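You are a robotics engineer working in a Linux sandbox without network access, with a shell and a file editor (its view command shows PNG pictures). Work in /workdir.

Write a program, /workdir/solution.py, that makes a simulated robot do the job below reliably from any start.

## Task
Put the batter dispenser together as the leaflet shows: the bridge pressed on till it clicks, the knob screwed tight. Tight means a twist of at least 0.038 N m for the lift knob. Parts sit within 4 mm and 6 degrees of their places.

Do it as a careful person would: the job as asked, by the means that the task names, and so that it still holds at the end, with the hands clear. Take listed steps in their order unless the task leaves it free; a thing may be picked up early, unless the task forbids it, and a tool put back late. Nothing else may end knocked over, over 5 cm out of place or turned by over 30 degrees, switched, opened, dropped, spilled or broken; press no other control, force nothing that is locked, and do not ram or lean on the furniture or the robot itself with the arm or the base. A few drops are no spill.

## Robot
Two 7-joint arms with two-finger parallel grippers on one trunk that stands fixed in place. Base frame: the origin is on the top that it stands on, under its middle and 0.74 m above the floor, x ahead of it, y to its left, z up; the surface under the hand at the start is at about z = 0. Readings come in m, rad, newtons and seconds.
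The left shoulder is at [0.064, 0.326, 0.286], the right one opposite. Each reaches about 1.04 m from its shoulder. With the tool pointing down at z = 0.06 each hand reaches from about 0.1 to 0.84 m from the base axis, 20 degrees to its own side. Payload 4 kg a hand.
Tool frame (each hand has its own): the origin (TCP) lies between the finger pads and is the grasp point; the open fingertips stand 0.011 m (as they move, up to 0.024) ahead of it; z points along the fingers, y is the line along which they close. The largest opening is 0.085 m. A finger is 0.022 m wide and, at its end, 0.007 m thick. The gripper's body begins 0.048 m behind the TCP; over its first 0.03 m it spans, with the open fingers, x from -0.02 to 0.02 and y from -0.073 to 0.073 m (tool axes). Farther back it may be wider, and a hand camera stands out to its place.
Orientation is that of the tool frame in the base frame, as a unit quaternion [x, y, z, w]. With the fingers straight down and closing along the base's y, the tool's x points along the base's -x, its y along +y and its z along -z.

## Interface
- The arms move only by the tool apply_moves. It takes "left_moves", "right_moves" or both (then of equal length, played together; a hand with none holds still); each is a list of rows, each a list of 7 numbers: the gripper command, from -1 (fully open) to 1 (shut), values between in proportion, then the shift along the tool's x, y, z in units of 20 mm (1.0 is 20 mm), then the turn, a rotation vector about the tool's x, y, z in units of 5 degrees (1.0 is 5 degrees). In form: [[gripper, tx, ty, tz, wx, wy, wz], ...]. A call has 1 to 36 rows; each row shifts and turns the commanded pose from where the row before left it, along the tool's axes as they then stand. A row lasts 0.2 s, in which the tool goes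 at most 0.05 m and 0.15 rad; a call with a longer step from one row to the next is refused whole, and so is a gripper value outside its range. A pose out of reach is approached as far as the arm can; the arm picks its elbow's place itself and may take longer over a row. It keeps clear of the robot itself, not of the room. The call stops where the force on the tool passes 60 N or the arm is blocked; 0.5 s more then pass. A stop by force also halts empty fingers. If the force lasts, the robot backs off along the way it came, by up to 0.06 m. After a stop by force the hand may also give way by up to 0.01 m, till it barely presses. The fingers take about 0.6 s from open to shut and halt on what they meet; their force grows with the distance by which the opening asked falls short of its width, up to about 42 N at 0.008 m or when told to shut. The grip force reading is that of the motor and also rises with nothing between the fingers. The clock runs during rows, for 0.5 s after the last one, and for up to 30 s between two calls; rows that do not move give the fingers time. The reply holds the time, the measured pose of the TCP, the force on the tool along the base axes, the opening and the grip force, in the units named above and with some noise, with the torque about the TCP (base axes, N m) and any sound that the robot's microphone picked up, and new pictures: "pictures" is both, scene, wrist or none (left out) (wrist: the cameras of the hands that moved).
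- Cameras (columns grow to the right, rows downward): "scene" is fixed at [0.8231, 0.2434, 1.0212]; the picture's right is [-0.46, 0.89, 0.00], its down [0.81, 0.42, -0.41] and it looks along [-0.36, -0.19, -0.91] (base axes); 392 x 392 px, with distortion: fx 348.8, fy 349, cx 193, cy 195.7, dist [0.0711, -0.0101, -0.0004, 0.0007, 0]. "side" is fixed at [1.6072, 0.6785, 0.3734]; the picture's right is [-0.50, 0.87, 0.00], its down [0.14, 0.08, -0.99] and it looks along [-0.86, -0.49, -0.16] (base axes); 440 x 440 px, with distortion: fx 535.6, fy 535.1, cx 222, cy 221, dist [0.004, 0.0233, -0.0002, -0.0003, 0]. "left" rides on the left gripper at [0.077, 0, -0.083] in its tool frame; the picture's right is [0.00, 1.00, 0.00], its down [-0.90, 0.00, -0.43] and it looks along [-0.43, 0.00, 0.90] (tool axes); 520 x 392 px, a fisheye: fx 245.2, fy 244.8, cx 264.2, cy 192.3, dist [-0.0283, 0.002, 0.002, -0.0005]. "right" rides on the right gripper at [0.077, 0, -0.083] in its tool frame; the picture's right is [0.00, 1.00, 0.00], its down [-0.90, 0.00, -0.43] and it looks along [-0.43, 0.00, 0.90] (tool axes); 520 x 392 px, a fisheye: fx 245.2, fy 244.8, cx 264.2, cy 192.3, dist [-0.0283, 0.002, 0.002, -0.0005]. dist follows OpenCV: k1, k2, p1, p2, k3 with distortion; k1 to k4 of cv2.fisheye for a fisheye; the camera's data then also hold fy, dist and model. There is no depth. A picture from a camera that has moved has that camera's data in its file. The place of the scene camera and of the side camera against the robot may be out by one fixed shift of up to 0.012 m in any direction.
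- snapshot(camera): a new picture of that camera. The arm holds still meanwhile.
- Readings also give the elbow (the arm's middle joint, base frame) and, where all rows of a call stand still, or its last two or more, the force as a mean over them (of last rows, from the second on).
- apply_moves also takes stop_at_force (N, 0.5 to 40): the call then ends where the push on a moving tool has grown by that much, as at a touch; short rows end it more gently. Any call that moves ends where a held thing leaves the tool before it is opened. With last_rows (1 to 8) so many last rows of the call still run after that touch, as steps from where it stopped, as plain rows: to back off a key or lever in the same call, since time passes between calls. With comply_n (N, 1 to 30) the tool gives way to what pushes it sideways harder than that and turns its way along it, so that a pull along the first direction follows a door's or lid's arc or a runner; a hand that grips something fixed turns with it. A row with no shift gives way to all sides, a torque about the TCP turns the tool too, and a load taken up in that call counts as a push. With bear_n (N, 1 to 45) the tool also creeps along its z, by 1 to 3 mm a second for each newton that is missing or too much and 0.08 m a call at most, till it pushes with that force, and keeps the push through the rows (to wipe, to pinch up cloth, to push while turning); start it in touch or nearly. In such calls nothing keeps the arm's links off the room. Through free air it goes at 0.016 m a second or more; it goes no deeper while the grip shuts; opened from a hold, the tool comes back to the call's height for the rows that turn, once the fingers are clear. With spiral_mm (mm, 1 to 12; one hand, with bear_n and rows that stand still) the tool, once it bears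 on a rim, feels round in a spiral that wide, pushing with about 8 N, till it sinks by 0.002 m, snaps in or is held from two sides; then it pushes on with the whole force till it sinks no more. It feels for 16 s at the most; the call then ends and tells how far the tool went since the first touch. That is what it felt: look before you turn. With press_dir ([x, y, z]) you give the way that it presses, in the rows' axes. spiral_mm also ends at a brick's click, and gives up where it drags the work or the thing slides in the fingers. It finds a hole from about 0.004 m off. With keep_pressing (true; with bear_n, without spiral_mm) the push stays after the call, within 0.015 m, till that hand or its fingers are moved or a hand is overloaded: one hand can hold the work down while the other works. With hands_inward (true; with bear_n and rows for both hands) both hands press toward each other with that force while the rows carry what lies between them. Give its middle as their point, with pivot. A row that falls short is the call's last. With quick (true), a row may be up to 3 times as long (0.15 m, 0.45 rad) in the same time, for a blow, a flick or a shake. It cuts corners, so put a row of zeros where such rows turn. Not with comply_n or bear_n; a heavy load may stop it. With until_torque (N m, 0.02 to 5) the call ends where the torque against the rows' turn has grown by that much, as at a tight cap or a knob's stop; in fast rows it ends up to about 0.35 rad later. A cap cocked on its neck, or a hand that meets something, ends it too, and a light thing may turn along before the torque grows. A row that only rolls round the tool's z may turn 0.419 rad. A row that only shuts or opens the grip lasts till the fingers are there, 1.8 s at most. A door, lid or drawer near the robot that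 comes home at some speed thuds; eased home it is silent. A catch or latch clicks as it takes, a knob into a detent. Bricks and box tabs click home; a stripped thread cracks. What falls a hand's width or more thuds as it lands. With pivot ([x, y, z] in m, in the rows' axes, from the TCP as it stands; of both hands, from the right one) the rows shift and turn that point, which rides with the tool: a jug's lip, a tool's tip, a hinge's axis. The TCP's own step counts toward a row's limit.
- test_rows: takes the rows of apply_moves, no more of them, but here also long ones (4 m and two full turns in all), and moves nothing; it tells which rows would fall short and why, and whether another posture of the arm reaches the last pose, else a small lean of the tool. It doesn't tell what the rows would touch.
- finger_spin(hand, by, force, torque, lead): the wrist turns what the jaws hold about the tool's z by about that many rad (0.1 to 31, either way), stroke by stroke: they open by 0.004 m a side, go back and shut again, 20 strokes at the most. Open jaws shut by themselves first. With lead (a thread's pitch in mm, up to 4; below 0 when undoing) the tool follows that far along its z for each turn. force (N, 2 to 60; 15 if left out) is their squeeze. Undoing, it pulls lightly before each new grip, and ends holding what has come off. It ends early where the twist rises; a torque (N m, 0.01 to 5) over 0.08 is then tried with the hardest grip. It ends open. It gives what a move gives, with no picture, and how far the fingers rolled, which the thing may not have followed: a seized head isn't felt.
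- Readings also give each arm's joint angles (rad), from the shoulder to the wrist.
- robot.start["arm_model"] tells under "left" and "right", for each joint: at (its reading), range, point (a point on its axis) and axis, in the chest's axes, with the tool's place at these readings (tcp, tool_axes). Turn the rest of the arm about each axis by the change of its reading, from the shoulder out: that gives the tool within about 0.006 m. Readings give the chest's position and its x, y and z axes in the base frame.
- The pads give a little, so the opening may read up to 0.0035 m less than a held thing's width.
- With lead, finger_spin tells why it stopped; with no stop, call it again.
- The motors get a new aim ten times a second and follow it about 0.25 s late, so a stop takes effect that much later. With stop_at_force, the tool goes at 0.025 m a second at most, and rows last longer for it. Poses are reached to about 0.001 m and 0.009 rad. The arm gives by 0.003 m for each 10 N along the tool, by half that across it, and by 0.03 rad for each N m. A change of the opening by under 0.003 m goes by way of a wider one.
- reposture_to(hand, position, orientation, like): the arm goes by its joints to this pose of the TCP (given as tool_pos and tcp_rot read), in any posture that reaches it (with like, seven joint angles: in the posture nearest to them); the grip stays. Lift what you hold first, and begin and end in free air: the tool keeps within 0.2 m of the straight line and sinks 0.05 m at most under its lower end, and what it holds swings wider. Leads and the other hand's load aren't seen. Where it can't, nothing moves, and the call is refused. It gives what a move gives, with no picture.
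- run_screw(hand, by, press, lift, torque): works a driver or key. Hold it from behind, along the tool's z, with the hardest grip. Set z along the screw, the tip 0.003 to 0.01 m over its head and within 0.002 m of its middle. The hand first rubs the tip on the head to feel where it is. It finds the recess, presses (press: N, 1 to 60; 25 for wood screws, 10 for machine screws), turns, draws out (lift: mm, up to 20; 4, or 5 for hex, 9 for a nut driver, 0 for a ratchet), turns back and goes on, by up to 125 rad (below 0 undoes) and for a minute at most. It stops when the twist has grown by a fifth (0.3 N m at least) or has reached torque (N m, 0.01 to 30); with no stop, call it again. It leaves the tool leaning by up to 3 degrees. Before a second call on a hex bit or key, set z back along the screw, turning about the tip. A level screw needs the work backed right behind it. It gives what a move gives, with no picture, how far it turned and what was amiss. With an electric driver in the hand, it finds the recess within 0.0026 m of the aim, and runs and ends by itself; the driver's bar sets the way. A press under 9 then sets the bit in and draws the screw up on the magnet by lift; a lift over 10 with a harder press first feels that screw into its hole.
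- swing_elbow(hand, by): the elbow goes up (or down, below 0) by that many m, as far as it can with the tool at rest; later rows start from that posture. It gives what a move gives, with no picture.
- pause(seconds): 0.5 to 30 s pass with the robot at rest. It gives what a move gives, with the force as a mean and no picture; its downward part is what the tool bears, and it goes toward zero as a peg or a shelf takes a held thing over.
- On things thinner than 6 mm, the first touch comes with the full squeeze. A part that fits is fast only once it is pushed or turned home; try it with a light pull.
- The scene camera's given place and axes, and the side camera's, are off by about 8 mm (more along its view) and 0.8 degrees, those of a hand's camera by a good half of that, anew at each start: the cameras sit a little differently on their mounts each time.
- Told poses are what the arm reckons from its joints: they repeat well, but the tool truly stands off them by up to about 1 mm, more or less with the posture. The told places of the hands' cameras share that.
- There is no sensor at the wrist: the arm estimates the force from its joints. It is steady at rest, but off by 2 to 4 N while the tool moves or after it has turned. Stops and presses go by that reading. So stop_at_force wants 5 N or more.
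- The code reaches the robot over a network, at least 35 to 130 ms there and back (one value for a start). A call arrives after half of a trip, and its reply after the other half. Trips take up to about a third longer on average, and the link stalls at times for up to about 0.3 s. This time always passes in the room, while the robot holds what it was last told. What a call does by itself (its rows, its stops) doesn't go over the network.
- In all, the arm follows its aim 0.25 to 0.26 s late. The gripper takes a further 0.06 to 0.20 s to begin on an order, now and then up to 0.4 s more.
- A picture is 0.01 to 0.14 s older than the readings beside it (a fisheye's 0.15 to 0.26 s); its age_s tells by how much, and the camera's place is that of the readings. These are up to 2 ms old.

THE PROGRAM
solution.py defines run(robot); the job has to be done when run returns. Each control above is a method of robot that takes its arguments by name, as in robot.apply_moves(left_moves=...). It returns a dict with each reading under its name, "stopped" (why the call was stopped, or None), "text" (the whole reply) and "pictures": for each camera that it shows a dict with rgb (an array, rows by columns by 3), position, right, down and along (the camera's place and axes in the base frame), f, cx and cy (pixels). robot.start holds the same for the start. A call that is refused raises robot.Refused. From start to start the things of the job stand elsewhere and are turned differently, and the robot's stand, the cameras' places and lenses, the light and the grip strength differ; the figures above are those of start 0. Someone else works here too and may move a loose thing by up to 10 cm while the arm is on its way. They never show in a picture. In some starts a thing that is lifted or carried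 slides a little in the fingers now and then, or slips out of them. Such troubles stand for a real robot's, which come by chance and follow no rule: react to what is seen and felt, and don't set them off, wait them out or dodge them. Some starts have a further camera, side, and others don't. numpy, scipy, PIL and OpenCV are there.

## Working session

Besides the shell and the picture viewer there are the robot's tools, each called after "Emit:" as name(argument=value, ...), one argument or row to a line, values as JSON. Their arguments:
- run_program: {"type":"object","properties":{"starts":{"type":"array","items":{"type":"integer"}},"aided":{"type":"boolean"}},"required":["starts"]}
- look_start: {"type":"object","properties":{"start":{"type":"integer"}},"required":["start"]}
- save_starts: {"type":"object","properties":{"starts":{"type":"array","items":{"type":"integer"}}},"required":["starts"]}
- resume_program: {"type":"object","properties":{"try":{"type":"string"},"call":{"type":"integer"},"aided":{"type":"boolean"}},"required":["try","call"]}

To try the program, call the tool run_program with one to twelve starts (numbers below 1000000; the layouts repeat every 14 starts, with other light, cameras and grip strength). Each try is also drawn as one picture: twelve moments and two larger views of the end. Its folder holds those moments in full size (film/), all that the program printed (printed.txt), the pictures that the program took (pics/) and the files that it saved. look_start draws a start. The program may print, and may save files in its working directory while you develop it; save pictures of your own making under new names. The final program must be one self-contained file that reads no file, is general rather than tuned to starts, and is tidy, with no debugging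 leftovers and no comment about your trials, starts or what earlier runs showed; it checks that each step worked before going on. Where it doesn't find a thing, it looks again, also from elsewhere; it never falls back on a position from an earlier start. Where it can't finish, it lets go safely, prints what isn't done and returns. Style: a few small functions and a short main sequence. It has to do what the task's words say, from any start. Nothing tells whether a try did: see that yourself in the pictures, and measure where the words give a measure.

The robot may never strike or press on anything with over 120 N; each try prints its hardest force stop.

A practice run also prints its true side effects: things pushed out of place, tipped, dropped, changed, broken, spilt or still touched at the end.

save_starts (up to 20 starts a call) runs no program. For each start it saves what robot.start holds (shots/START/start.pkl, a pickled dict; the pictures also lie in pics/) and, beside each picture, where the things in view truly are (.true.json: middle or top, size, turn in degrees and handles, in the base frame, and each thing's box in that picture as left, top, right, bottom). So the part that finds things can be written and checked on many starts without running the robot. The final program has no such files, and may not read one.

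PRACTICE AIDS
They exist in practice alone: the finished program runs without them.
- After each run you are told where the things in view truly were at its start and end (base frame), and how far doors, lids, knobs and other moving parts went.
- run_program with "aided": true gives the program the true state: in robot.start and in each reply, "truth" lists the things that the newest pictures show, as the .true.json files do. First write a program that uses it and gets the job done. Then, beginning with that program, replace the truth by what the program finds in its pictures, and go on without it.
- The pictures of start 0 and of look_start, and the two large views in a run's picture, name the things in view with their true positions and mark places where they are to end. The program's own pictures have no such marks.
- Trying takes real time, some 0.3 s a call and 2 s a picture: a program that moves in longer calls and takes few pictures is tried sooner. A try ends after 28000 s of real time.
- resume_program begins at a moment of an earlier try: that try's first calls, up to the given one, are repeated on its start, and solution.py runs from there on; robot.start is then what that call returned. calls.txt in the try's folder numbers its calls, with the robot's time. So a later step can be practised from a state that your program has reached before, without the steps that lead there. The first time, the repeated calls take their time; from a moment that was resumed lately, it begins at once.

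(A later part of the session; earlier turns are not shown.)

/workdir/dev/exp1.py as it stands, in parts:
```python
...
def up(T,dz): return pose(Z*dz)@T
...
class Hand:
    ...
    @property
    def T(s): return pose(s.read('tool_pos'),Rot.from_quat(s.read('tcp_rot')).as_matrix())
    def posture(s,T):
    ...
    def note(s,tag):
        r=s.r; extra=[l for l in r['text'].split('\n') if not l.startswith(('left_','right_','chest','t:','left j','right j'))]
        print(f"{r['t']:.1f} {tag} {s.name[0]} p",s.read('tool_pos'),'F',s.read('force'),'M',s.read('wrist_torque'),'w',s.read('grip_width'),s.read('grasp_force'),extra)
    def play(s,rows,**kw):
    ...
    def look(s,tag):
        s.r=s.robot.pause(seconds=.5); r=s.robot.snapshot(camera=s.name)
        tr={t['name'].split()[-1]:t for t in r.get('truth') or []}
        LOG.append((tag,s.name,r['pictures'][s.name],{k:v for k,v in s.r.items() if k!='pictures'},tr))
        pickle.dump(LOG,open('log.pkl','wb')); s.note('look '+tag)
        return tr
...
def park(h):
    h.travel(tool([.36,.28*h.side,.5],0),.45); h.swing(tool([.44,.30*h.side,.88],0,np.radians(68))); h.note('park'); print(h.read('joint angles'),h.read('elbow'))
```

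```bash
cd /workdir/dev && cat > p1.py <<'EOF'
"""Puts the batter dispenser together, guided by the two hand cameras."""
from dataclasses import dataclass, field

import cv2
import numpy as np
from scipy.spatial import cKDTree
from scipy.spatial.transform import Rotation

X, Y, Z = np.eye(3)
ROUND = np.arange(24) * np.pi / 12


class Trouble(Exception):
    """A step did not work out."""


# ---------------------------------------------------------------- geometry

def pose(position=(0, 0, 0), rotation=(0, 0, 0)):
    T = np.eye(4)
    T[:3, :3] = Rotation.from_rotvec(rotation).as_matrix()
    T[:3, 3] = position
    return T


def spin(angle):
    return pose(rotation=Z * angle)


def lifted(T, height):
    return pose(Z * height) @ T


def carry(T, points):
    return points @ T[:3, :3].T + T[:3, 3]


def heading(T):
    return np.arctan2(T[1, 0] - T[0, 1], T[0, 0] + T[1, 1])


def unit(v):
    return v / (np.linalg.norm(v, axis=-1, keepdims=True) + 1e-12)


def tool(position, yaw, tilt=0.0):
    """Fingers down with the camera toward yaw; tilt swings them toward the camera's side."""
    return pose(position, Z * yaw) @ pose(rotation=X * np.pi) @ pose(rotation=Y * tilt)


def pads(position, yaw, tilt=0.0):
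    """The tool pose that has the middle of the finger pads at this position."""
    return tool(position, yaw, tilt) @ pose(-0.012 * Z)


# ------------------------------------------------------------------- parts
# An edge is sampled as rows of: point, direction, and the normals of its two faces.

def line(p, q, first, second, step=0.006):
    p, q = np.array(p, float), np.array(q, float)
    n = max(3, int(np.linalg.norm(q - p) / step))
    points = p + np.outer((np.arange(n) + 1) / (n + 1), q - p)
    return np.stack(np.broadcast_arrays(points, unit(q - p), first, second), 1)


def circle(radius, z, side=1, face=1):
    n = int(np.clip(radius * 1200, 16, 56))
    a = np.arange(n) * 2 * np.pi / n
    out = np.c_[np.cos(a), np.sin(a), np.zeros(n)]
    return np.stack(np.broadcast_arrays(out * radius + Z * z, np.cross(Z, out), out * side, Z * face), 1)


def frame(hx, hy, z, y=0.0, side=1, face=1):
    half, middle = np.array([hx, hy, 0]), np.array([0, y, z])
    return np.concatenate([line(middle + (out - np.cross(Z, out)) * half, middle + (out + np.cross(Z, out)) * half,
                                out * side, Z * face) for out in (X, Y, -X, -Y)])


def box(hx, hy, low, high, y=0.0):
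    corners = [line([i * hx, y + j * hy, low], [i * hx, y + j * hy, high], i * X, j * Y)
               for i in (-1, 1) for j in (-1, 1) if high - low > 0.015]
    return np.concatenate([frame(hx, hy, high, y), frame(hx, hy, low, y, face=0), *corners])


def flanks(radius, low, high, eye):
    """The two outline edges of an upright cylinder as seen from eye."""
    toward = unit(eye * [1, 1, 0])
    away = np.arccos(min(1, radius / np.hypot(*eye[:2])))
    outs = [spin(a)[:3, :3] @ toward * radius for a in (-away, away)]
    return np.concatenate([line(out + Z * low, out + Z * high, toward, toward, 0.003) for out in outs])


@dataclass(eq=False)
class Part:
    """A thing's shape and handling, in its own frame: origin under its axis, z up."""
    name: str
    lines: list
    tubes: list = field(default_factory=list)   # radius, low, high
    level: float = 0.0                          # height of the outline that is searched for
    outline: object = None
    spins: object = (0.0,)                      # turns that leave it looking the same
    grips: list = field(default_factory=list)   # y, lowest fingertip height, yaw of the hand
    tilts: tuple = (0, 15, 30, 45)
    width: float = 0.0
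    seat: float = 0.0                           # height of its foot in the finished dispenser

    def edges(self, eye=(0.3, 0, 0.3)):
        return np.concatenate(self.lines + [flanks(*tube, np.array(eye)) for tube in self.tubes])

    def holds(self):
        return [pads([0, y, low + 0.012 * np.cos(t) + 0.011 * np.sin(t)], yaw, t)
                for y, low, yaw in self.grips for t in np.radians(self.tilts)]


POST = 0.080
STAND = Part("stand",
             [box(0.070, 0.085, 0, 0.012, 0.015), circle(0.031, 0.016), circle(0.026, 0.016, -1),
              box(0.0117, 0.0117, 0.012, 0.140, POST), frame(0.0053, 0.0053, 0.178, POST)],
             level=0.012, outline=lambda x, y: (abs(x) < 0.070) & (abs(y - 0.015) < 0.085))
BLOCK = Part("block", [box(0.065, 0.030, 0, 0.026)],
             level=0.026, outline=lambda x, y: (abs(x) < 0.065) & (abs(y) < 0.030))
CUP = Part("cup", [circle(0.025, 0.030), circle(0.025, 0, face=0)], [(0.025, 0, 0.030)],
           level=0.030, outline=lambda x, y: np.hypot(x, y) < 0.025,
           spins=ROUND, grips=[(0, 0.008, 0)], width=0.050, seat=0.012)
HOOP = Part("hoop",
            [circle(0.059, 0.008), circle(0.051, 0.008, -1), circle(0.059, 0, face=0), circle(0.051, 0, -1, 0),
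             box(0.014, 0.014, 0, 0.034, POST), frame(0.0074, 0.0074, 0.034, POST, -1)],
            level=0.008, outline=lambda x, y: (abs(np.hypot(x, y) - 0.055) < 0.005) | (np.hypot(x, y - POST) < 0.016),
            grips=[(POST, 0.011, yaw) for yaw in ROUND[::6]], width=0.028, seat=0.140)
HOPPER = Part("hopper", [circle(0.050, 0.120), circle(0.057, 0.098)],
              level=0.115, outline=lambda x, y: np.hypot(x, y) < 0.054,
              spins=ROUND, grips=[(-0.0495, 0.101, 0), (0.0495, 0.101, 0)], tilts=(0, 15, 30, 45, 55),
              width=0.005, seat=0.053)
ROD = Part("rod", [circle(0.003, 0.176), circle(0.008, 0.076), circle(0.011, 0.019)], [(0.003, 0.080, 0.176)],
           spins=ROUND, grips=[(0, 0.130, 0)], width=0.006, seat=0.057)
SPRING = Part("spring", [circle(0.0065, 0.037)], [(0.0065, 0, 0.037)],
              spins=ROUND, grips=[(0, 0.022, 0)], width=0.012, seat=0.135)
BRIDGE = Part("bridge", [frame(0.0555, 0.009, 0.016), circle(0.0105, 0.027), circle(0.0034, 0.027, -1)],
              level=0.016, outline=lambda x, y: (abs(x) < 0.0555) & (abs(y) < 0.009),
              spins=(0, np.pi), grips=[(0, 0.006, 0)], width=0.021, seat=0.164)
KNOB = Part("knob", [circle(0.015, 0.028), circle(0.015, 0.012, face=0)], [(0.015, 0.012, 0.028)],
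            spins=ROUND, grips=[(0, 0.010, 0)], tilts=(0,), width=0.030, seat=0.225)
ON_BLOCK = {ROD: (-0.042, 0, 0.008), SPRING: (0, 0, 0.026), KNOB: (0.042, 0, 0.026)}


# ------------------------------------------------------------------- robot

def beads(p, q, radius):
    """Spheres in a row, as x, y, z and radius."""
    n = int(np.linalg.norm(np.subtract(q, p)) / (0.8 * radius)) + 2
    return np.c_[np.linspace(p, q, n), np.full(n, radius)]


def gripper(opening):
    """Spheres that fill the hand, in the tool frame."""
    y = opening / 2 + 0.003
    return np.concatenate([
        *(beads([0, s * y, 0.013], [0, s * (y + 0.008), -0.025], 0.011) for s in (-1, 1)),
        beads([0, -0.053, -0.048], [0, 0.053, -0.048], 0.020), beads([0, -0.050, -0.080], [0, 0.050, -0.080], 0.022),
        beads([0, 0, -0.130], [0, 0, -0.310], 0.048), beads([0.085, 0, -0.100], [0.050, 0, -0.120], 0.025),
        beads([-0.045, 0, -0.100], [-0.040, 0, -0.110], 0.025), beads([0.060, -0.030, -0.150], [0.060, 0.030, -0.150], 0.018)])


TRUNK = np.concatenate([beads([-0.10, 0, 0.10], [0.07, 0, 0.10], 0.028), beads([0, 0, 0], [0, 0, 0.05], 0.055),
                        beads([0, 0, 0.10], [-0.15, 0, 0.74], 0.020),
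                        *(beads([0.06, y, 0], [0.06, y, 0.30], 0.055) for y in (-0.33, 0.33))])
UPPER_ARM, FOREARM, WRIST = 0.4208, 0.3143, 0.3095


class Hand:
    def __init__(self, robot, name):
        self.robot, self.name, self.reply = robot, name, robot.start
        self.side = 1 if name == "left" else -1
        self.shoulder = np.array([0.06, 0.33 * self.side, 0.2857])
        self.command = -1.0
        self.mount = np.zeros(6)      # how the camera truly sits against its told place
        self.parked = False

    def read(self, key):
        return np.array(self.reply[f"{self.name}_{key}"])

    @property
    def pose(self):
        return pose(self.read("tool_pos"), Rotation.from_quat(self.read("tcp_rot")).as_rotvec())

    def posture(self, T):
        """Joint angles for a tool pose, with the elbow straight above the line from shoulder to wrist."""
        w = T[:3, 3] - WRIST * T[:3, 2] - self.shoulder
        azimuth = np.arctan2(w[1], w[0])
        elbow = np.arccos(np.clip((w @ w - UPPER_ARM ** 2 - FOREARM ** 2) / (2 * UPPER_ARM * FOREARM), -1, 1))
        lean = np.arctan2(np.hypot(*w[:2]), w[2]) - np.arctan2(FOREARM * np.sin(elbow), UPPER_ARM + FOREARM * np.cos(elbow))
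        R = (pose(rotation=-Y * (lean + elbow)) @ spin(-azimuth) @ T @ spin(np.pi))[:3, :3]
        bend = np.arccos(np.clip(R[2, 2], -1, 1))
        wrist = min(([np.arctan2(s * R[1, 2], s * R[0, 2]), s * bend, np.arctan2(s * R[2, 1], -s * R[2, 0])] for s in (1, -1)),
                    key=lambda q: 1.5 * abs(q[0]) + abs(q[2]))
        return np.array([-self.side * azimuth, lean, 0, elbow, self.side * wrist[0], wrist[1], self.side * wrist[2]])

    def strain(self, T):
        """Zero where the arm is at ease, large toward the ends of its joints."""
        q = abs(self.posture(T))
        over = [0.7 - q[3], 2 * (q[3] - 2.25), 0.45 - q[5], 2 * (q[5] - 1.8), q[4] - 2.5, 2 * (q[6] - 2.7)]
        return 10 * np.maximum(over, 0).sum() + 100 * (not 0.15 < q[3] < 2.5)

    def within_reach(self, T):
        """The pose, moved level toward or from the shoulder till the elbow is neither straight nor folded."""
        out = unit((T[:3, 3] - WRIST * T[:3, 2] - self.shoulder) * [1, 1, 0])
        for _ in range(40):
            elbow = self.posture(T)[3]
            if 0.45 < elbow < 2.4:
                break
            T = pose(out * 0.01 * np.sign(elbow - 1)) @ T
        return T

    def play(self, rows, **options):
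        """Runs rows of shift (m) and turn (rad); tells why they were stopped, if they were."""
        rows = [[self.command, *(np.array(row) / np.repeat([0.02, np.radians(5)], 3)).tolist()] for row in rows]
        for i in range(0, len(rows), 36):
            self.reply = self.robot.apply_moves(**{f"{self.name}_moves": rows[i:i + 36]}, **options)
            if self.reply["stopped"]:
                break
        return self.reply["stopped"]

    def move(self, T, step=0.03, **options):
        way = np.linalg.inv(self.pose) @ T
        shift, turn = way[:3, 3], Rotation.from_matrix(way[:3, :3]).as_rotvec()
        n = int(max(np.linalg.norm(shift) / step, np.linalg.norm(turn) / 0.13)) + 1
        return self.play([[*(shift @ pose(rotation=turn * i / n)[:3, :3] / n), *(turn / n)] for i in range(n)], **options)

    def grip(self, opening):
        self.command = float(np.clip(1 - 2 * opening / 0.085, -1, 1))
        self.play([np.zeros(6)])
        return float(self.read("grip_width"))

    def swing(self, T):
        """Goes to a pose in free air by the joints, by way of the ready pose if the direct way is refused."""
        def go(U):
            self.reply = self.robot.reposture_to(hand=self.name, position=U[:3, 3].tolist(), like=self.posture(U).tolist(),
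                                                 orientation=Rotation.from_matrix(U[:3, :3]).as_quat().tolist())
        try:
            go(T)
        except self.robot.Refused:
            go(tool([0.38, 0.27 * self.side, 0.50], 0))
            go(T)
        self.parked = False

    def rise(self, height):
        if self.pose[2, 3] < height - 0.01:
            self.move(self.within_reach(lifted(self.pose, height - self.pose[2, 3])))

    def travel(self, T, height=0.32):
        """Goes to a pose over everything that stands on the table."""
        self.rise(height)
        self.swing(self.within_reach(lifted(T, max(0, height - T[2, 3]))))
        return self.move(T)

    def park(self):
        if not self.parked:
            self.rise(0.32)
            self.swing(tool([0.44, 0.30 * self.side, 0.88], 0, 1.2))
            self.parked = True

    def picture(self):
        self.reply = self.robot.pause(seconds=0.5)
        return self.robot.snapshot(camera=self.name)["pictures"][self.name]
EOF
cat > tail.py <<'EOF'


# ======== development only ========
import pickle
np.set_printoptions(precision=4, suppress=True, linewidth=170)
LOG = []; TRUE = {}; TAG = ['']
NAMES = dict(stand='stand', cup='cup', bracket='hoop', hopper='hopper', rod='rod', spring='spring', bridge='bridge', knob='knob', block='block', leaflet='leaflet', pot='pot')
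def _truth(r):
    for t in r.get('truth') or []:
        n = NAMES.get(t['name'].split()[-1])
        if n: TRUE[n] = t
def true_pose(n):
    t = TRUE[n]
    return pose([*t['centre'][:2], t['foot_top_z'][0]], Z * np.radians(t['yaw'])) @ pose(Y * dict(stand=-.015, hoop=-.0175).get(n, 0))
class Spy:
    def __init__(s, robot): s._r = robot; s.start = robot.start; s.Refused = robot.Refused; _truth(robot.start); s.last = None; s.n = 0
    def __getattr__(s, k):
        f = getattr(s._r, k)
        def call(**kw):
            try: r = f(**kw)
            except s._r.Refused as e:
                print('   REFUSED', k, TAG[0], str(e)[:150]); raise
            s.n += 1; _truth(r)
            if k == 'snapshot' and kw['camera'] != 'scene':
                LOG.append((TAG[0], kw['camera'], r['pictures'][kw['camera']], {a: b for a, b in s.last.items() if a not in ('pictures', 'text')}, dict(TRUE)))
            elif k != 'snapshot':
                s.last = r
                extra = [l for l in r['text'].split('\n') if not l.startswith(('left_', 'right_', 'chest', 't:'))]
                if extra: print('   #%d %.0fs' % (s.n, r['t']), k, TAG[0], ' | '.join(extra)[:230])
            return r
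        return call
_run = run
def run(robot):
    try: _run(Spy(robot))
    finally: pickle.dump(LOG, open('log.pkl', 'wb'))
EOF
cat > collect.py <<'EOF'
def crowding(T, opening, cloud):
    body = gripper(opening)
    gaps = (np.linalg.norm(carry(T, body[:, :3])[:, None] - cloud[:, :3], axis=2) - cloud[:, 3]).min(1) - body[:, 3]
    return (np.maximum(0.03 - gaps.min(), 0) / 0.01) ** 2
def cost(h, T, lift, part, cloud):
    c = h.strain(T) + h.strain(lifted(T, lift))
    return c if c > 90 else c + crowding(T, part.width + .025, cloud) + 8 * (1 + T[2, 2])
def run(robot):
    hands = [Hand(robot, n) for n in ('left', 'right')]
    for h in hands:
        TAG[0] = 'survey'
        h.rise(.32)
        for yaw in (2.1, 0, -2.1):
            h.swing(tool([.38, .22 * h.side, .5], yaw * h.side)); h.picture()
        h.park()
    for h in hands:
        TAG[0] = 'calib'
        robot.snapshot(camera='scene')
        S = true_pose('stand'); c = carry(S, np.array([0, .015, .32])); az = np.arctan2(*(c - h.shoulder)[1::-1])
        for a in (-2.4, -.8, .8, 2.4):
            h.swing(h.within_reach(tool(c, az + a))); h.picture()
        h.park()
    for part in (CUP, HOOP, HOPPER, ROD, BRIDGE):
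        TAG[0] = part.name
        robot.snapshot(camera='scene')
        L = true_pose('leaflet'); S = true_pose('stand')
        cloud = [TRUNK] + [beads(carry(L, np.array([x, -.0965, 0])), carry(L, np.array([x, .05, .265])), .02) - [0, 0, 0, .02] for x in np.linspace(-.21, .21, 12)]
        for p in (STAND, ROD, HOPPER):
            if p is not part: P = carry(true_pose(p.name), p.edges()[:, 0]); cloud.append(np.c_[P, 0 * P[:, 0]])
        cloud = np.concatenate(cloud); at = true_pose(part.name); goal = lifted(S, part.seat); out = []
        for h in hands:
            for H in part.holds():
                a, s = min((cost(h, at @ spin(s) @ H, .11, part, cloud), s) for s in part.spins)
                b, t = min((cost(h, goal @ spin(s) @ H, max(.1, .2 - part.seat), part, cloud), s) for s in part.spins)
                out.append((a + b, a, b, h, at @ spin(s) @ H))
        c, a, b, h, T = min(out, key=lambda o: o[0])
        print(part.name, h.name, '%.1f %.1f tilt %.0f' % (a, b, np.degrees(np.arccos(-T[2, 2] * .99999))), at[:2, 3].round(2), S[:2, 3].round(2))
        for o in hands:
            if o is not h: o.park()
        h.travel(T @ pose(-.09 * Z)); h.picture()
        e = np.linalg.norm(h.pose[:3, 3] - (T @ pose(-.09 * Z))[:3, 3])
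        if e > .002 or abs(h.read('joint angles')[2]) > .3: print('   off', e, h.read('joint angles'))
    for h in hands: h.park()
EOF
cat p1.py collect.py tail.py > ../solution.py && python -c "
import sys; sys.path.insert(0,'..'); sys.dont_write_bytecode=True
import solution as s, numpy as np, pickle
class R: start={}
h=s.Hand(R,'left')
print(h.posture(s.pads([.275,.014,.205],np.radians(250),np.pi/2)), h.posture(s.tool([.44,.3,.88],0,1.2)), h.posture(s.tool([.44,.13,.3],2.)), len(s.gripper(.03)))
import exp1
h2=exp1.Hand(R,'left'); print(h2.posture(exp1.tool([.44,.13,.3],2.)))
"
```

```text
[ 0.0427  0.9852  0.      2.2374  1.8762 -1.5464  0.0773] [ 0.3167 -0.0763  0.      0.4972  0.2947  1.5397 -0.1276] [ 0.4845  0.3015  0.      1.5202  0.      1.3199 -2.4845] 45
[ 0.4845  0.3015  0.      1.5202  0.      1.3199 -2.4845]
```

Emit:
run_program(
  starts=[0,1,2,3,5,7,9,10,11,12],
  aided=true,
)

```text
start 0: the program ran to its end; ended at 221 s after 81 calls; force stops 0; side effects: none; picture: runs/014_start0/film.png
truly, at the start (base frame, m): dispenser stand middle [0.475, 0.078, 0.089], turned -98.0 degrees; drip cup middle [0.422, -0.071, 0.015], turned -139.0 degrees; hoop bracket middle [0.682, 0.133, 0.017], turned -9.0 degrees; batter hopper middle [0.869, -0.015, 0.069], turned -171.0 degrees; valve rod middle [0.223, -0.084, 0.096], turned -175.0 degrees; valve spring middle [0.181, -0.088, 0.045], turned -175.0 degrees; guide bridge middle [0.292, 0.152, 0.014], turned -169.0 degrees; lift knob middle [0.139, -0.091, 0.04], turned -175.0 degrees; parts block middle [0.181, -0.088, 0.023], turned -175.0 degrees; leaflet middle [0.608, -0.313, 0.133], turned -179.0 degrees
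truly, at the end (base frame, m): dispenser stand middle [0.475, 0.078, 0.089], turned -98.0 degrees; drip cup middle [0.422, -0.071, 0.015], turned -139.0 degrees; hoop bracket middle [0.682, 0.133, 0.017], turned -9.0 degrees; batter hopper middle [0.869, -0.015, 0.069], turned -171.0 degrees; valve rod middle [0.223, -0.084, 0.096], turned -175.0 degrees; valve spring middle [0.181, -0.088, 0.045], turned -175.0 degrees; guide bridge middle [0.292, 0.152, 0.014], turned -169.0 degrees; lift knob middle [0.139, -0.091, 0.04], turned -175.0 degrees
   #1 1s apply_moves survey left joints allow a turn about the tool's z of: [1.047, -5.934]
cup left 0.3 4.7 tilt 15 [ 0.42 -0.07] [0.46 0.08]
   #52 159s apply_moves cup left joints allow a turn about the tool's z of: [2.094, -5.585]
hoop left 0.0 1.9 tilt 0 [0.68 0.12] [0.46 0.08]
   #56 162s apply_moves hoop left joints allow a turn about the tool's z of: [1.396, -5.236]
   #58 175s apply_moves hoop left joints allow a turn about the tool's z of: [5.061, -1.745]
hopper left 2.3 2.3 tilt 45 [ 0.87 -0.02] [0.46 0.08]
   #62 179s apply_moves hopper left joints allow a turn about the tool's z of: [4.887, -1.571]
   #64 189s apply_moves hopper left joints allow a turn about the tool's z of: [2.967, -4.363]
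rod right -0.0 -0.0 tilt 0 [ 0.22 -0.08] [0.46 0.08]
   #68 192s apply_moves rod left joints allow a turn about the tool's z of: [2.793, -4.189]
   #71 201s apply_moves rod right joints allow a turn about the tool's z of: [4.014, -2.094]
   off 0.0007810249675905723 [ 0.644  0.049 -0.351  2.002  0.019  1.093  0.915]
bridge right -0.0 0.0 tilt 0 [0.29 0.15] [0.46 0.08]
   #75 204s apply_moves bridge right joints allow a turn about the tool's z of: [4.014, -2.094]
   #77 210s apply_moves bridge right joints allow a turn about the tool's z of: [6.109, -1.571]
   #80 214s apply_moves bridge right joints allow a turn about the tool's z of: [5.76, -1.047]

start 1: the program ran to its end; ended at 240 s after 82 calls; force stops 0; side effects: none; picture: runs/014_start1/film.png
truly, at the start (base frame, m): dispenser stand middle [0.263, 0.077, 0.089], turned -84.0 degrees; drip cup middle [0.401, 0.022, 0.015], turned 10.0 degrees; hoop bracket middle [0.222, 0.264, 0.017], turned -72.0 degrees; batter hopper middle [0.255, 0.456, 0.069], turned -105.0 degrees; valve rod middle [0.268, -0.212, 0.096], turned -114.0 degrees; valve spring middle [0.251, -0.25, 0.045], turned -114.0 degrees; guide bridge middle [0.117, 0.02, 0.014], turned -61.0 degrees; lift knob middle [0.234, -0.289, 0.04], turned -114.0 degrees; leaflet middle [0.587, 0.073, 0.133], turned -88.0 degrees; parts block middle [0.251, -0.25, 0.023], turned -114.0 degrees; draining pot middle [0.255, 0.456, 0.052], turned -105.0 degrees
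truly, at the end (base frame, m): dispenser stand middle [0.263, 0.077, 0.089], turned -84.0 degrees; drip cup middle [0.401, 0.022, 0.015], turned 10.0 degrees; hoop bracket middle [0.222, 0.264, 0.017], turned -72.0 degrees; batter hopper middle [0.255, 0.456, 0.069], turned -105.0 degrees; valve rod middle [0.268, -0.212, 0.096], turned -114.0 degrees; valve spring middle [0.251, -0.25, 0.045], turned -114.0 degrees; guide bridge middle [0.117, 0.02, 0.014], turned -61.0 degrees; lift knob middle [0.234, -0.289, 0.04], turned -114.0 degrees
cup left 0.3 4.7 tilt 15 [0.4  0.02] [0.25 0.08]
   #51 160s apply_moves cup left joints allow a turn about the tool's z of: [1.571, -6.283]
hoop right 0.0 1.9 tilt 0 [0.21 0.26] [0.25 0.08]
   #55 163s apply_moves hoop left joints allow a turn about the tool's z of: [1.396, -5.934]
   #58 181s apply_moves hoop right joints allow a turn about the tool's z of: [5.76, -1.047]
hopper left 0.5 -0.0 tilt 0 [0.26 0.46] [0.25 0.08]
   #62 185s apply_moves hopper right joints allow a turn about the tool's z of: [5.411, -0.873]
   #65 200s apply_moves hopper left joints allow a turn about the tool's z of: [1.396, -4.712]
rod left -0.0 -0.0 tilt 0 [ 0.27 -0.21] [0.25 0.08]
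   #69 203s apply_moves rod left joints allow a turn about the tool's z of: [1.396, -4.538]
   #71 208s apply_moves rod left joints allow a turn about the tool's z of: [1.222, -5.76]
bridge right 25.3 1.1 tilt 30 [0.12 0.02] [0.25 0.08]
   #75 211s apply_moves bridge left joints allow a turn about the tool's z of: [1.047, -5.585]
   #78 228s apply_moves bridge right joints allow a turn about the tool's z of: [0.349, -6.283]
   #81 232s apply_moves bridge right joints allow a turn about the tool's z of: [0.698, -6.109]

start 2: the program ran to its end; ended at 219 s after 84 calls; force stops 0; side effects: none; picture: runs/014_start2/film.png
truly, at the start (base frame, m): dispenser stand middle [0.213, 0.133, 0.089], turned -159.0 degrees; drip cup middle [0.396, 0.11, 0.015], turned -114.0 degrees; hoop bracket middle [0.44, -0.066, 0.017], turned -65.0 degrees; batter hopper middle [0.829, -0.074, 0.069], turned -153.0 degrees; valve rod middle [0.174, -0.097, 0.096], turned -170.0 degrees; valve spring middle [0.133, -0.105, 0.045], turned -170.0 degrees; guide bridge middle [0.551, 0.132, 0.014], turned 51.0 degrees; lift knob middle [0.091, -0.112, 0.04], turned -170.0 degrees; leaflet middle [0.597, -0.281, 0.133], turned -177.0 degrees; parts block middle [0.133, -0.105, 0.023], turned -170.0 degrees; draining pot middle [0.829, -0.074, 0.052], turned -153.0 degrees
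truly, at the end (base frame, m): dispenser stand middle [0.213, 0.133, 0.089], turned -159.0 degrees; drip cup middle [0.396, 0.11, 0.015], turned -114.0 degrees; hoop bracket middle [0.44, -0.066, 0.017], turned -65.0 degrees; batter hopper middle [0.829, -0.074, 0.069], turned -153.0 degrees; valve rod middle [0.174, -0.097, 0.096], turned -170.0 degrees; valve spring middle [0.133, -0.105, 0.045], turned -170.0 degrees; guide bridge middle [0.551, 0.132, 0.014], turned 51.0 degrees; lift knob middle [0.091, -0.112, 0.04], turned -170.0 degrees
   #11 40s apply_moves survey right joints allow a turn about the tool's z of: [5.934, -1.396]
cup right 0.3 4.7 tilt 15 [0.4  0.11] [0.21 0.15]
   #52 160s apply_moves cup right joints allow a turn about the tool's z of: [5.76, -1.396]
hoop left 0.0 1.9 tilt 0 [ 0.42 -0.07] [0.21 0.15]
   #56 164s apply_moves hoop right joints allow a turn about the tool's z of: [5.411, -0.873]
   #59 176s apply_moves hoop left joints allow a turn about the tool's z of: [3.142, -4.014]
hopper right 1.1 1.1 tilt 30 [ 0.83 -0.07] [0.21 0.15]
   #63 180s apply_moves hopper left joints allow a turn about the tool's z of: [2.793, -3.84]
   #66 187s apply_moves hopper right joints allow a turn about the tool's z of: [3.142, -4.014]
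rod left -0.0 0.0 tilt 0 [ 0.17 -0.1 ] [0.21 0.15]
   #70 190s apply_moves rod right joints allow a turn about the tool's z of: [2.967, -3.84]
   #73 200s apply_moves rod left joints allow a turn about the tool's z of: [2.443, -5.411]
bridge right 0.2 0.0 tilt 0 [0.55 0.13] [0.21 0.15]
   #77 202s apply_moves bridge left joints allow a turn about the tool's z of: [1.571, -5.411]
   #80 213s apply_moves bridge right joints allow a turn about the tool's z of: [3.491, -3.142]
   #83 216s apply_moves bridge right joints allow a turn about the tool's z of: [3.316, -2.967]

start 3: the program ran to its end; ended at 210 s after 83 calls; force stops 0; side effects: none; picture: runs/014_start3/film.png
truly, at the start (base frame, m): dispenser stand middle [0.548, -0.087, 0.089], turned -80.0 degrees; drip cup middle [0.1, 0.101, 0.015], turned -130.0 degrees; hoop bracket middle [0.498, 0.203, 0.017], turned -161.0 degrees; batter hopper middle [0.836, 0.065, 0.069], turned -163.0 degrees; valve rod middle [0.324, -0.094, 0.096], turned -166.0 degrees; valve spring middle [0.283, -0.105, 0.045], turned -166.0 degrees; guide bridge middle [0.375, 0.014, 0.014], turned -114.0 degrees; lift knob middle [0.242, -0.115, 0.04], turned -166.0 degrees; leaflet middle [0.433, -0.321, 0.133], turned 179.0 degrees; parts block middle [0.283, -0.105, 0.023], turned -166.0 degrees; draining pot middle [0.836, 0.065, 0.052], turned -163.0 degrees
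truly, at the end (base frame, m): dispenser stand middle [0.548, -0.087, 0.089], turned -80.0 degrees; drip cup middle [0.1, 0.101, 0.015], turned -130.0 degrees; hoop bracket middle [0.498, 0.203, 0.017], turned -161.0 degrees; batter hopper middle [0.836, 0.065, 0.069], turned -163.0 degrees; valve rod middle [0.324, -0.094, 0.096], turned -166.0 degrees; valve spring middle [0.283, -0.105, 0.045], turned -166.0 degrees; guide bridge middle [0.375, 0.014, 0.014], turned -114.0 degrees; lift knob middle [0.242, -0.115, 0.04], turned -166.0 degrees
   #1 1s apply_moves survey left joints allow a turn about the tool's z of: [1.047, -6.109]
   #12 40s apply_moves survey right joints allow a turn about the tool's z of: [5.76, -1.396]
cup right 0.3 4.7 tilt 15 [0.1 0.1] [ 0.53 -0.09]
   #53 159s apply_moves cup right joints allow a turn about the tool's z of: [4.189, -1.92]
hoop right -0.0 1.9 tilt 0 [0.49 0.22] [ 0.53 -0.09]
   #57 162s apply_moves hoop right joints allow a turn about the tool's z of: [5.76, -0.873]
   #59 173s apply_moves hoop right joints allow a turn about the tool's z of: [2.793, -3.84]
hopper left 1.1 1.1 tilt 30 [0.84 0.06] [ 0.53 -0.09]
   #63 177s apply_moves hopper right joints allow a turn about the tool's z of: [2.618, -3.665]
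   #66 184s apply_moves hopper left joints allow a turn about the tool's z of: [4.014, -3.142]
rod right -0.0 0.0 tilt 0 [ 0.32 -0.09] [ 0.53 -0.09]
   #70 187s apply_moves rod left joints allow a turn about the tool's z of: [3.665, -2.793]
   #73 196s apply_moves rod right joints allow a turn about the tool's z of: [4.538, -1.745]
bridge right 0.0 0.0 tilt 0 [0.38 0.01] [ 0.53 -0.09]
   #77 199s apply_moves bridge right joints allow a turn about the tool's z of: [4.363, -1.745]
   #79 204s apply_moves bridge right joints allow a turn about the tool's z of: [4.363, -3.665]
   #82 208s apply_moves bridge right joints allow a turn about the tool's z of: [4.189, -2.967]

start 5: the program ran to its end; ended at 222 s after 82 calls; force stops 0; side effects: none; picture: runs/014_start5/film.png
truly, at the start (base frame, m): dispenser stand middle [0.225, 0.053, 0.089], turned -124.0 degrees; drip cup middle [0.172, -0.103, 0.015], turned 148.0 degrees; hoop bracket middle [0.271, 0.291, 0.017], turned -75.0 degrees; batter hopper middle [0.379, 0.492, 0.069], turned -63.0 degrees; valve rod middle [0.338, -0.162, 0.096], turned -90.0 degrees; valve spring middle [0.338, -0.204, 0.045], turned -90.0 degrees; guide bridge middle [0.476, -0.263, 0.014], turned -8.0 degrees; lift knob middle [0.337, -0.246, 0.04], turned -90.0 degrees; leaflet middle [0.521, 0.053, 0.133], turned -90.0 degrees; parts block middle [0.338, -0.204, 0.023], turned -90.0 degrees; draining pot middle [0.379, 0.492, 0.052], turned -63.0 degrees
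truly, at the end (base frame, m): dispenser stand middle [0.225, 0.053, 0.089], turned -124.0 degrees; drip cup middle [0.172, -0.103, 0.015], turned 148.0 degrees; hoop bracket middle [0.271, 0.291, 0.017], turned -75.0 degrees; batter hopper middle [0.379, 0.492, 0.069], turned -63.0 degrees; valve rod middle [0.338, -0.162, 0.096], turned -90.0 degrees; valve spring middle [0.338, -0.204, 0.045], turned -90.0 degrees; guide bridge middle [0.476, -0.263, 0.014], turned -8.0 degrees; lift knob middle [0.337, -0.246, 0.04], turned -90.0 degrees
cup left 0.3 5.5 tilt 15 [ 0.17 -0.1 ] [0.21 0.06]
   #51 159s apply_moves cup left joints allow a turn about the tool's z of: [1.396, -6.283]
hoop right 0.3 2.4 tilt 15 [0.25 0.29] [0.21 0.06]
   #55 162s apply_moves hoop left joints allow a turn about the tool's z of: [0.698, -6.109]
   #58 176s apply_moves hoop right joints allow a turn about the tool's z of: [4.363, -2.793]
hopper left 0.0 -0.0 tilt 0 [0.38 0.49] [0.21 0.06]
   #62 180s apply_moves hopper right joints allow a turn about the tool's z of: [4.014, -2.443]
   #65 190s apply_moves hopper left joints allow a turn about the tool's z of: [1.396, -6.109]
   off 0.0009230398194076991 [-0.115  0.101  0.396  2.051 -0.044  0.997  1.627]
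rod left -0.0 -0.0 tilt 0 [ 0.34 -0.16] [0.21 0.06]
   #69 194s apply_moves rod left joints allow a turn about the tool's z of: [1.396, -4.538]
   #71 198s apply_moves rod left joints allow a turn about the tool's z of: [1.396, -5.411]
bridge right 0.0 0.0 tilt 0 [ 0.48 -0.26] [0.21 0.06]
   #75 201s apply_moves bridge left joints allow a turn about the tool's z of: [1.396, -5.411]
   #78 212s apply_moves bridge right joints allow a turn about the tool's z of: [3.84, -4.363]
   #81 216s apply_moves bridge right joints allow a turn about the tool's z of: [2.967, -4.363]

start 7: the program ran to its end; ended at 214 s after 83 calls; force stops 0; side effects: none; picture: runs/014_start7/film.png
truly, at the start (base frame, m): dispenser stand middle [0.177, 0.027, 0.089], turned 86.0 degrees; drip cup middle [0.354, 0.062, 0.015], turned -29.0 degrees; hoop bracket middle [0.264, 0.251, 0.017], turned 31.0 degrees; batter hopper middle [0.196, 0.507, 0.069], turned -74.0 degrees; valve rod middle [0.316, -0.207, 0.096], turned -57.0 degrees; valve spring middle [0.339, -0.242, 0.045], turned -57.0 degrees; guide bridge middle [0.2, -0.146, 0.014], turned -114.0 degrees; lift knob middle [0.362, -0.277, 0.04], turned -57.0 degrees; leaflet middle [0.568, 0.158, 0.133], turned -91.0 degrees; parts block middle [0.339, -0.242, 0.023], turned -57.0 degrees
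truly, at the end (base frame, m): dispenser stand middle [0.177, 0.027, 0.089], turned 86.0 degrees; drip cup middle [0.354, 0.062, 0.015], turned -29.0 degrees; hoop bracket middle [0.264, 0.251, 0.017], turned 31.0 degrees; batter hopper middle [0.196, 0.507, 0.069], turned -74.0 degrees; valve rod middle [0.316, -0.207, 0.096], turned -57.0 degrees; valve spring middle [0.339, -0.242, 0.045], turned -57.0 degrees; guide bridge middle [0.2, -0.146, 0.014], turned -114.0 degrees; lift knob middle [0.362, -0.277, 0.04], turned -57.0 degrees
   #1 1s apply_moves survey left joints allow a turn about the tool's z of: [1.396, -5.76]
   #12 39s apply_moves survey right joints allow a turn about the tool's z of: [5.76, -1.396]
cup left 0.3 4.7 tilt 15 [0.35 0.06] [0.19 0.03]
   #53 156s apply_moves cup left joints allow a turn about the tool's z of: [5.76, -2.443]
hoop right 0.0 1.9 tilt 0 [0.27 0.24] [0.19 0.03]
   #57 159s apply_moves hoop left joints allow a turn about the tool's z of: [4.887, -1.396]
   #60 170s apply_moves hoop right joints allow a turn about the tool's z of: [2.618, -4.189]
hopper left 0.3 0.3 tilt 15 [0.2  0.51] [0.19 0.03]
   #64 174s apply_moves hopper right joints allow a turn about the tool's z of: [2.443, -4.014]
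   #67 186s apply_moves hopper left joints allow a turn about the tool's z of: [6.283, -0.524]
rod left -0.0 0.0 tilt 0 [ 0.32 -0.21] [0.19 0.03]
   #71 189s apply_moves rod left joints allow a turn about the tool's z of: [5.411, -0.524]
   #73 201s apply_moves rod left joints allow a turn about the tool's z of: [2.094, -4.712]
bridge left 0.0 0.0 tilt 0 [ 0.2  -0.15] [0.19 0.03]
   #77 203s apply_moves bridge left joints allow a turn about the tool's z of: [2.094, -4.538]
   #79 208s apply_moves bridge left joints allow a turn about the tool's z of: [3.142, -4.014]
   #82 210s apply_moves bridge left joints allow a turn about the tool's z of: [3.142, -4.363]

start 9: the program ran to its end; ended at 198 s after 82 calls; force stops 0; side effects: none; picture: runs/014_start9/film.png
truly, at the start (base frame, m): dispenser stand middle [0.172, -0.012, 0.089], turned -94.0 degrees; drip cup middle [0.126, -0.142, 0.015], turned -26.0 degrees; hoop bracket middle [0.024, 0.195, 0.017], turned -91.0 degrees; batter hopper middle [0.299, 0.218, 0.06], turned -15.0 degrees; valve rod middle [0.167, -0.337, 0.096], turned -71.0 degrees; valve spring middle [0.181, -0.377, 0.045], turned -71.0 degrees; guide bridge middle [0.294, -0.172, 0.014], turned 101.0 degrees; lift knob middle [0.195, -0.417, 0.04], turned -71.0 degrees; leaflet middle [0.482, -0.084, 0.133], turned -95.0 degrees; parts block middle [0.181, -0.377, 0.023], turned -71.0 degrees
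truly, at the end (base frame, m): dispenser stand middle [0.172, -0.012, 0.089], turned -94.0 degrees; drip cup middle [0.126, -0.142, 0.015], turned -26.0 degrees; hoop bracket middle [0.024, 0.195, 0.017], turned -91.0 degrees; batter hopper middle [0.299, 0.218, 0.06], turned -15.0 degrees; valve rod middle [0.167, -0.337, 0.096], turned -71.0 degrees; valve spring middle [0.181, -0.377, 0.045], turned -71.0 degrees; guide bridge middle [0.294, -0.172, 0.014], turned 101.0 degrees; lift knob middle [0.195, -0.417, 0.04], turned -71.0 degrees
   #11 39s apply_moves survey right joints allow a turn about the tool's z of: [1.396, -5.76]
cup left -0.0 5.7 tilt 0 [ 0.13 -0.14] [ 0.16 -0.01]
   #52 144s apply_moves cup left joints allow a turn about the tool's z of: [3.665, -3.665]
hoop right 1.5 2.4 tilt 15 [0.01 0.2 ] [ 0.16 -0.01]
   #56 148s apply_moves hoop left joints allow a turn about the tool's z of: [3.491, -3.665]
   #59 160s apply_moves hoop right joints allow a turn about the tool's z of: [4.538, -2.094]
hopper left -0.0 0.0 tilt 0 [0.3  0.22] [ 0.16 -0.01]
   #63 164s apply_moves hopper right joints allow a turn about the tool's z of: [5.236, -1.396]
   #66 176s apply_moves hopper left joints allow a turn about the tool's z of: [1.92, -4.363]
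rod left 2.6 1.1 tilt 30 [ 0.17 -0.34] [ 0.16 -0.01]
   #70 179s apply_moves rod left joints allow a turn about the tool's z of: [1.745, -4.189]
   #72 183s apply_moves rod left joints allow a turn about the tool's z of: [2.618, -4.712]
bridge left 0.0 0.0 tilt 0 [ 0.29 -0.17] [ 0.16 -0.01]
   #76 186s apply_moves bridge left joints allow a turn about the tool's z of: [2.443, -4.538]
   #78 192s apply_moves bridge left joints allow a turn about the tool's z of: [3.491, -4.014]
   #81 195s apply_moves bridge left joints allow a turn about the tool's z of: [3.142, -3.665]

start 10: the program ran to its end; ended at 214 s after 82 calls; force stops 0; side effects: none; picture: runs/014_start10/film.png
truly, at the start (base frame, m): dispenser stand middle [0.441, -0.08, 0.089], turned 118.0 degrees; drip cup middle [0.147, 0.038, 0.015], turned 144.0 degrees; hoop bracket middle [0.63, 0.17, 0.017], turned -131.0 degrees; batter hopper middle [0.915, 0.005, 0.069], turned -174.0 degrees; valve rod middle [0.202, -0.141, 0.096], turned -170.0 degrees; valve spring middle [0.161, -0.149, 0.045], turned -170.0 degrees; guide bridge middle [0.36, 0.175, 0.014], turned 15.0 degrees; lift knob middle [0.12, -0.156, 0.04], turned -170.0 degrees; leaflet middle [0.485, -0.318, 0.133], turned 180.0 degrees; parts block middle [0.161, -0.149, 0.023], turned -170.0 degrees
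truly, at the end (base frame, m): dispenser stand middle [0.441, -0.08, 0.089], turned 118.0 degrees; drip cup middle [0.147, 0.038, 0.015], turned 144.0 degrees; hoop bracket middle [0.63, 0.17, 0.017], turned -131.0 degrees; batter hopper middle [0.915, 0.005, 0.069], turned -174.0 degrees; valve rod middle [0.202, -0.141, 0.096], turned -170.0 degrees; valve spring middle [0.161, -0.149, 0.045], turned -170.0 degrees; guide bridge middle [0.36, 0.175, 0.014], turned 15.0 degrees; lift knob middle [0.12, -0.156, 0.04], turned -170.0 degrees
   #1 1s apply_moves survey left joints allow a turn about the tool's z of: [1.396, -5.76]
   #12 40s apply_moves survey right joints allow a turn about the tool's z of: [5.76, -1.396]
cup left 0.3 4.7 tilt 15 [0.15 0.04] [ 0.45 -0.07]
   #53 162s apply_moves cup left joints allow a turn about the tool's z of: [2.094, -5.411]
hoop left 0.0 1.9 tilt 0 [0.62 0.18] [ 0.45 -0.07]
   #57 166s apply_moves hoop left joints allow a turn about the tool's z of: [0.524, -5.76]
   #59 174s apply_moves hoop left joints allow a turn about the tool's z of: [2.967, -3.84]
hopper left 3.5 2.3 tilt 45 [0.92 0.  ] [ 0.45 -0.07]
   #63 178s apply_moves hopper left joints allow a turn about the tool's z of: [2.793, -3.665]
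   #65 184s apply_moves hopper left joints allow a turn about the tool's z of: [4.014, -3.491]
rod left -0.0 -0.0 tilt 0 [ 0.2  -0.14] [ 0.45 -0.07]
   #69 187s apply_moves rod left joints allow a turn about the tool's z of: [3.665, -3.142]
   #71 195s apply_moves rod left joints allow a turn about the tool's z of: [2.269, -5.236]
bridge right 0.0 0.0 tilt 0 [0.36 0.18] [ 0.45 -0.07]
   #75 198s apply_moves bridge left joints allow a turn about the tool's z of: [1.571, -5.236]
   #78 208s apply_moves bridge right joints allow a turn about the tool's z of: [2.793, -4.363]
   #81 212s apply_moves bridge right joints allow a turn about the tool's z of: [2.443, -4.189]

start 11: the program ran to its end; ended at 237 s after 84 calls; force stops 0; side effects: none; picture: runs/014_start11/film.png
truly, at the start (base frame, m): dispenser stand middle [0.504, 0.098, 0.089], turned -3.0 degrees; drip cup middle [0.373, 0.182, 0.015], turned -67.0 degrees; hoop bracket middle [0.728, 0.054, 0.017], turned 90.0 degrees; batter hopper middle [0.906, -0.095, 0.069], turned -153.0 degrees; valve rod middle [0.298, -0.146, 0.096], turned 172.0 degrees; valve spring middle [0.256, -0.14, 0.045], turned 172.0 degrees; guide bridge middle [0.33, -0.019, 0.014], turned 56.0 degrees; lift knob middle [0.215, -0.135, 0.04], turned 172.0 degrees; leaflet middle [0.442, -0.316, 0.133], turned -176.0 degrees; parts block middle [0.256, -0.14, 0.023], turned 172.0 degrees
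truly, at the end (base frame, m): dispenser stand middle [0.504, 0.098, 0.089], turned -3.0 degrees; drip cup middle [0.373, 0.182, 0.015], turned -67.0 degrees; hoop bracket middle [0.728, 0.054, 0.017], turned 90.0 degrees; batter hopper middle [0.906, -0.095, 0.069], turned -153.0 degrees; valve rod middle [0.298, -0.146, 0.096], turned 172.0 degrees; valve spring middle [0.256, -0.14, 0.045], turned 172.0 degrees; guide bridge middle [0.33, -0.019, 0.014], turned 56.0 degrees; lift knob middle [0.215, -0.135, 0.04], turned 172.0 degrees
   #1 1s apply_moves survey left joints allow a turn about the tool's z of: [0.524, -5.934]
   #12 41s apply_moves survey right joints allow a turn about the tool's z of: [5.934, -1.396]
cup right 0.3 4.7 tilt 15 [0.37 0.18] [0.5  0.08]
   #53 162s apply_moves cup right joints allow a turn about the tool's z of: [1.222, -5.585]
hoop left 0.0 1.9 tilt 0 [0.75 0.05] [0.5  0.08]
   #57 166s apply_moves hoop right joints allow a turn about the tool's z of: [1.047, -5.236]
   #60 180s apply_moves hoop left joints allow a turn about the tool's z of: [5.411, -1.222]
hopper right 2.3 2.3 tilt 45 [ 0.91 -0.1 ] [0.5  0.08]
   #64 184s apply_moves hopper left joints allow a turn about the tool's z of: [5.236, -1.047]
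   #67 196s apply_moves hopper right joints allow a turn about the tool's z of: [2.793, -4.538]
rod left 0.0 0.0 tilt 0 [ 0.3  -0.15] [0.5  0.08]
   #71 199s apply_moves rod right joints allow a turn about the tool's z of: [2.618, -4.189]
   #74 211s apply_moves rod left joints allow a turn about the tool's z of: [1.571, -5.934]
bridge left 0.0 0.0 tilt 0 [ 0.33 -0.02] [0.5  0.08]
   #78 214s apply_moves bridge left joints allow a turn about the tool's z of: [1.047, -5.76]
   #80 228s apply_moves bridge left joints allow a turn about the tool's z of: [5.934, -2.094]
   #83 231s apply_moves bridge left joints allow a turn about the tool's z of: [5.934, -1.222]

start 12: the program ran to its end; ended at 196 s after 83 calls; force stops 0; side effects: none; picture: runs/014_start12/film.png
truly, at the start (base frame, m): dispenser stand middle [0.22, 0.225, 0.089], turned -93.0 degrees; drip cup middle [0.495, -0.122, 0.015], turned -38.0 degrees; hoop bracket middle [0.69, 0.136, 0.017], turned -147.0 degrees; batter hopper middle [0.733, -0.126, 0.06], turned 7.0 degrees; valve rod middle [0.314, -0.055, 0.096], turned 152.0 degrees; valve spring middle [0.277, -0.035, 0.045], turned 152.0 degrees; guide bridge middle [0.445, 0.051, 0.014], turned -155.0 degrees; lift knob middle [0.24, -0.016, 0.04], turned 152.0 degrees; parts block middle [0.277, -0.035, 0.023], turned 152.0 degrees; leaflet middle [0.51, -0.305, 0.133], turned -179.0 degrees
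truly, at the end (base frame, m): dispenser stand middle [0.22, 0.225, 0.089], turned -93.0 degrees; drip cup middle [0.495, -0.122, 0.015], turned -38.0 degrees; hoop bracket middle [0.69, 0.136, 0.017], turned -147.0 degrees; batter hopper middle [0.733, -0.126, 0.06], turned 7.0 degrees; valve rod middle [0.314, -0.055, 0.096], turned 152.0 degrees; valve spring middle [0.277, -0.035, 0.045], turned 152.0 degrees; guide bridge middle [0.445, 0.051, 0.014], turned -155.0 degrees; lift knob middle [0.24, -0.016, 0.04], turned 152.0 degrees
   #1 1s apply_moves survey left joints allow a turn about the tool's z of: [6.283, -0.873]
   #12 27s apply_moves survey right joints allow a turn about the tool's z of: [6.283, -0.698]
cup right 0.3 4.7 tilt 15 [ 0.5  -0.12] [0.21 0.23]
   #53 147s apply_moves cup right joints allow a turn about the tool's z of: [1.222, -6.283]
hoop left 0.3 2.4 tilt 15 [0.68 0.15] [0.21 0.23]
   #57 150s apply_moves hoop right joints allow a turn about the tool's z of: [0.698, -5.934]
   #60 163s apply_moves hoop left joints allow a turn about the tool's z of: [4.538, -2.269]
hopper right 0.3 0.3 tilt 15 [ 0.73 -0.13] [0.21 0.23]
   #64 167s apply_moves hopper left joints allow a turn about the tool's z of: [4.189, -2.094]
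   #67 174s apply_moves hopper right joints allow a turn about the tool's z of: [3.142, -3.665]
rod right -0.0 -0.0 tilt 0 [ 0.31 -0.06] [0.21 0.23]
   #71 177s apply_moves rod right joints allow a turn about the tool's z of: [2.967, -3.491]
   #73 182s apply_moves rod right joints allow a turn about the tool's z of: [4.712, -2.618]
bridge right 0.0 0.0 tilt 0 [0.44 0.05] [0.21 0.23]
   #77 184s apply_moves bridge right joints allow a turn about the tool's z of: [3.665, -2.618]
   #79 189s apply_moves bridge right joints allow a turn about the tool's z of: [3.491, -4.014]
   #82 192s apply_moves bridge right joints allow a turn about the tool's z of: [2.967, -3.84]
```

```bash
cd /workdir/dev && sed -i "s/^class Spy:/import builtins\n_out = open('dev.txt', 'w')\ndef say(*a): builtins.print(*a, file=_out, flush=True)\nclass Spy:/; s/print('   REFUSED'/say('   REFUSED'/; s/if extra: print(/if extra: say(/; s/('left_', 'right_', 'chest', 't:')/('left_', 'right_', 'chest', 't:', 'left joints', 'right joints')/" tail.py && python - <<'EOF'
import pickle,cv2,numpy as np
rows=[]
for s,idx in ((0,(0,1,2,7)),(9,(3,4,5,12)),(11,(0,1,4,16))):
    log=pickle.load(open(f'../runs/014_start{s}/log.pkl','rb'))
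    rows.append(np.hstack([cv2.resize(log[i][2]['rgb'],None,fx=.95,fy=.95,interpolation=cv2.INTER_AREA) for i in idx]))
cv2.imwrite('/tmp/m1.png',np.vstack(rows)[...,::-1])
EOF
```

```text
(no output)
```

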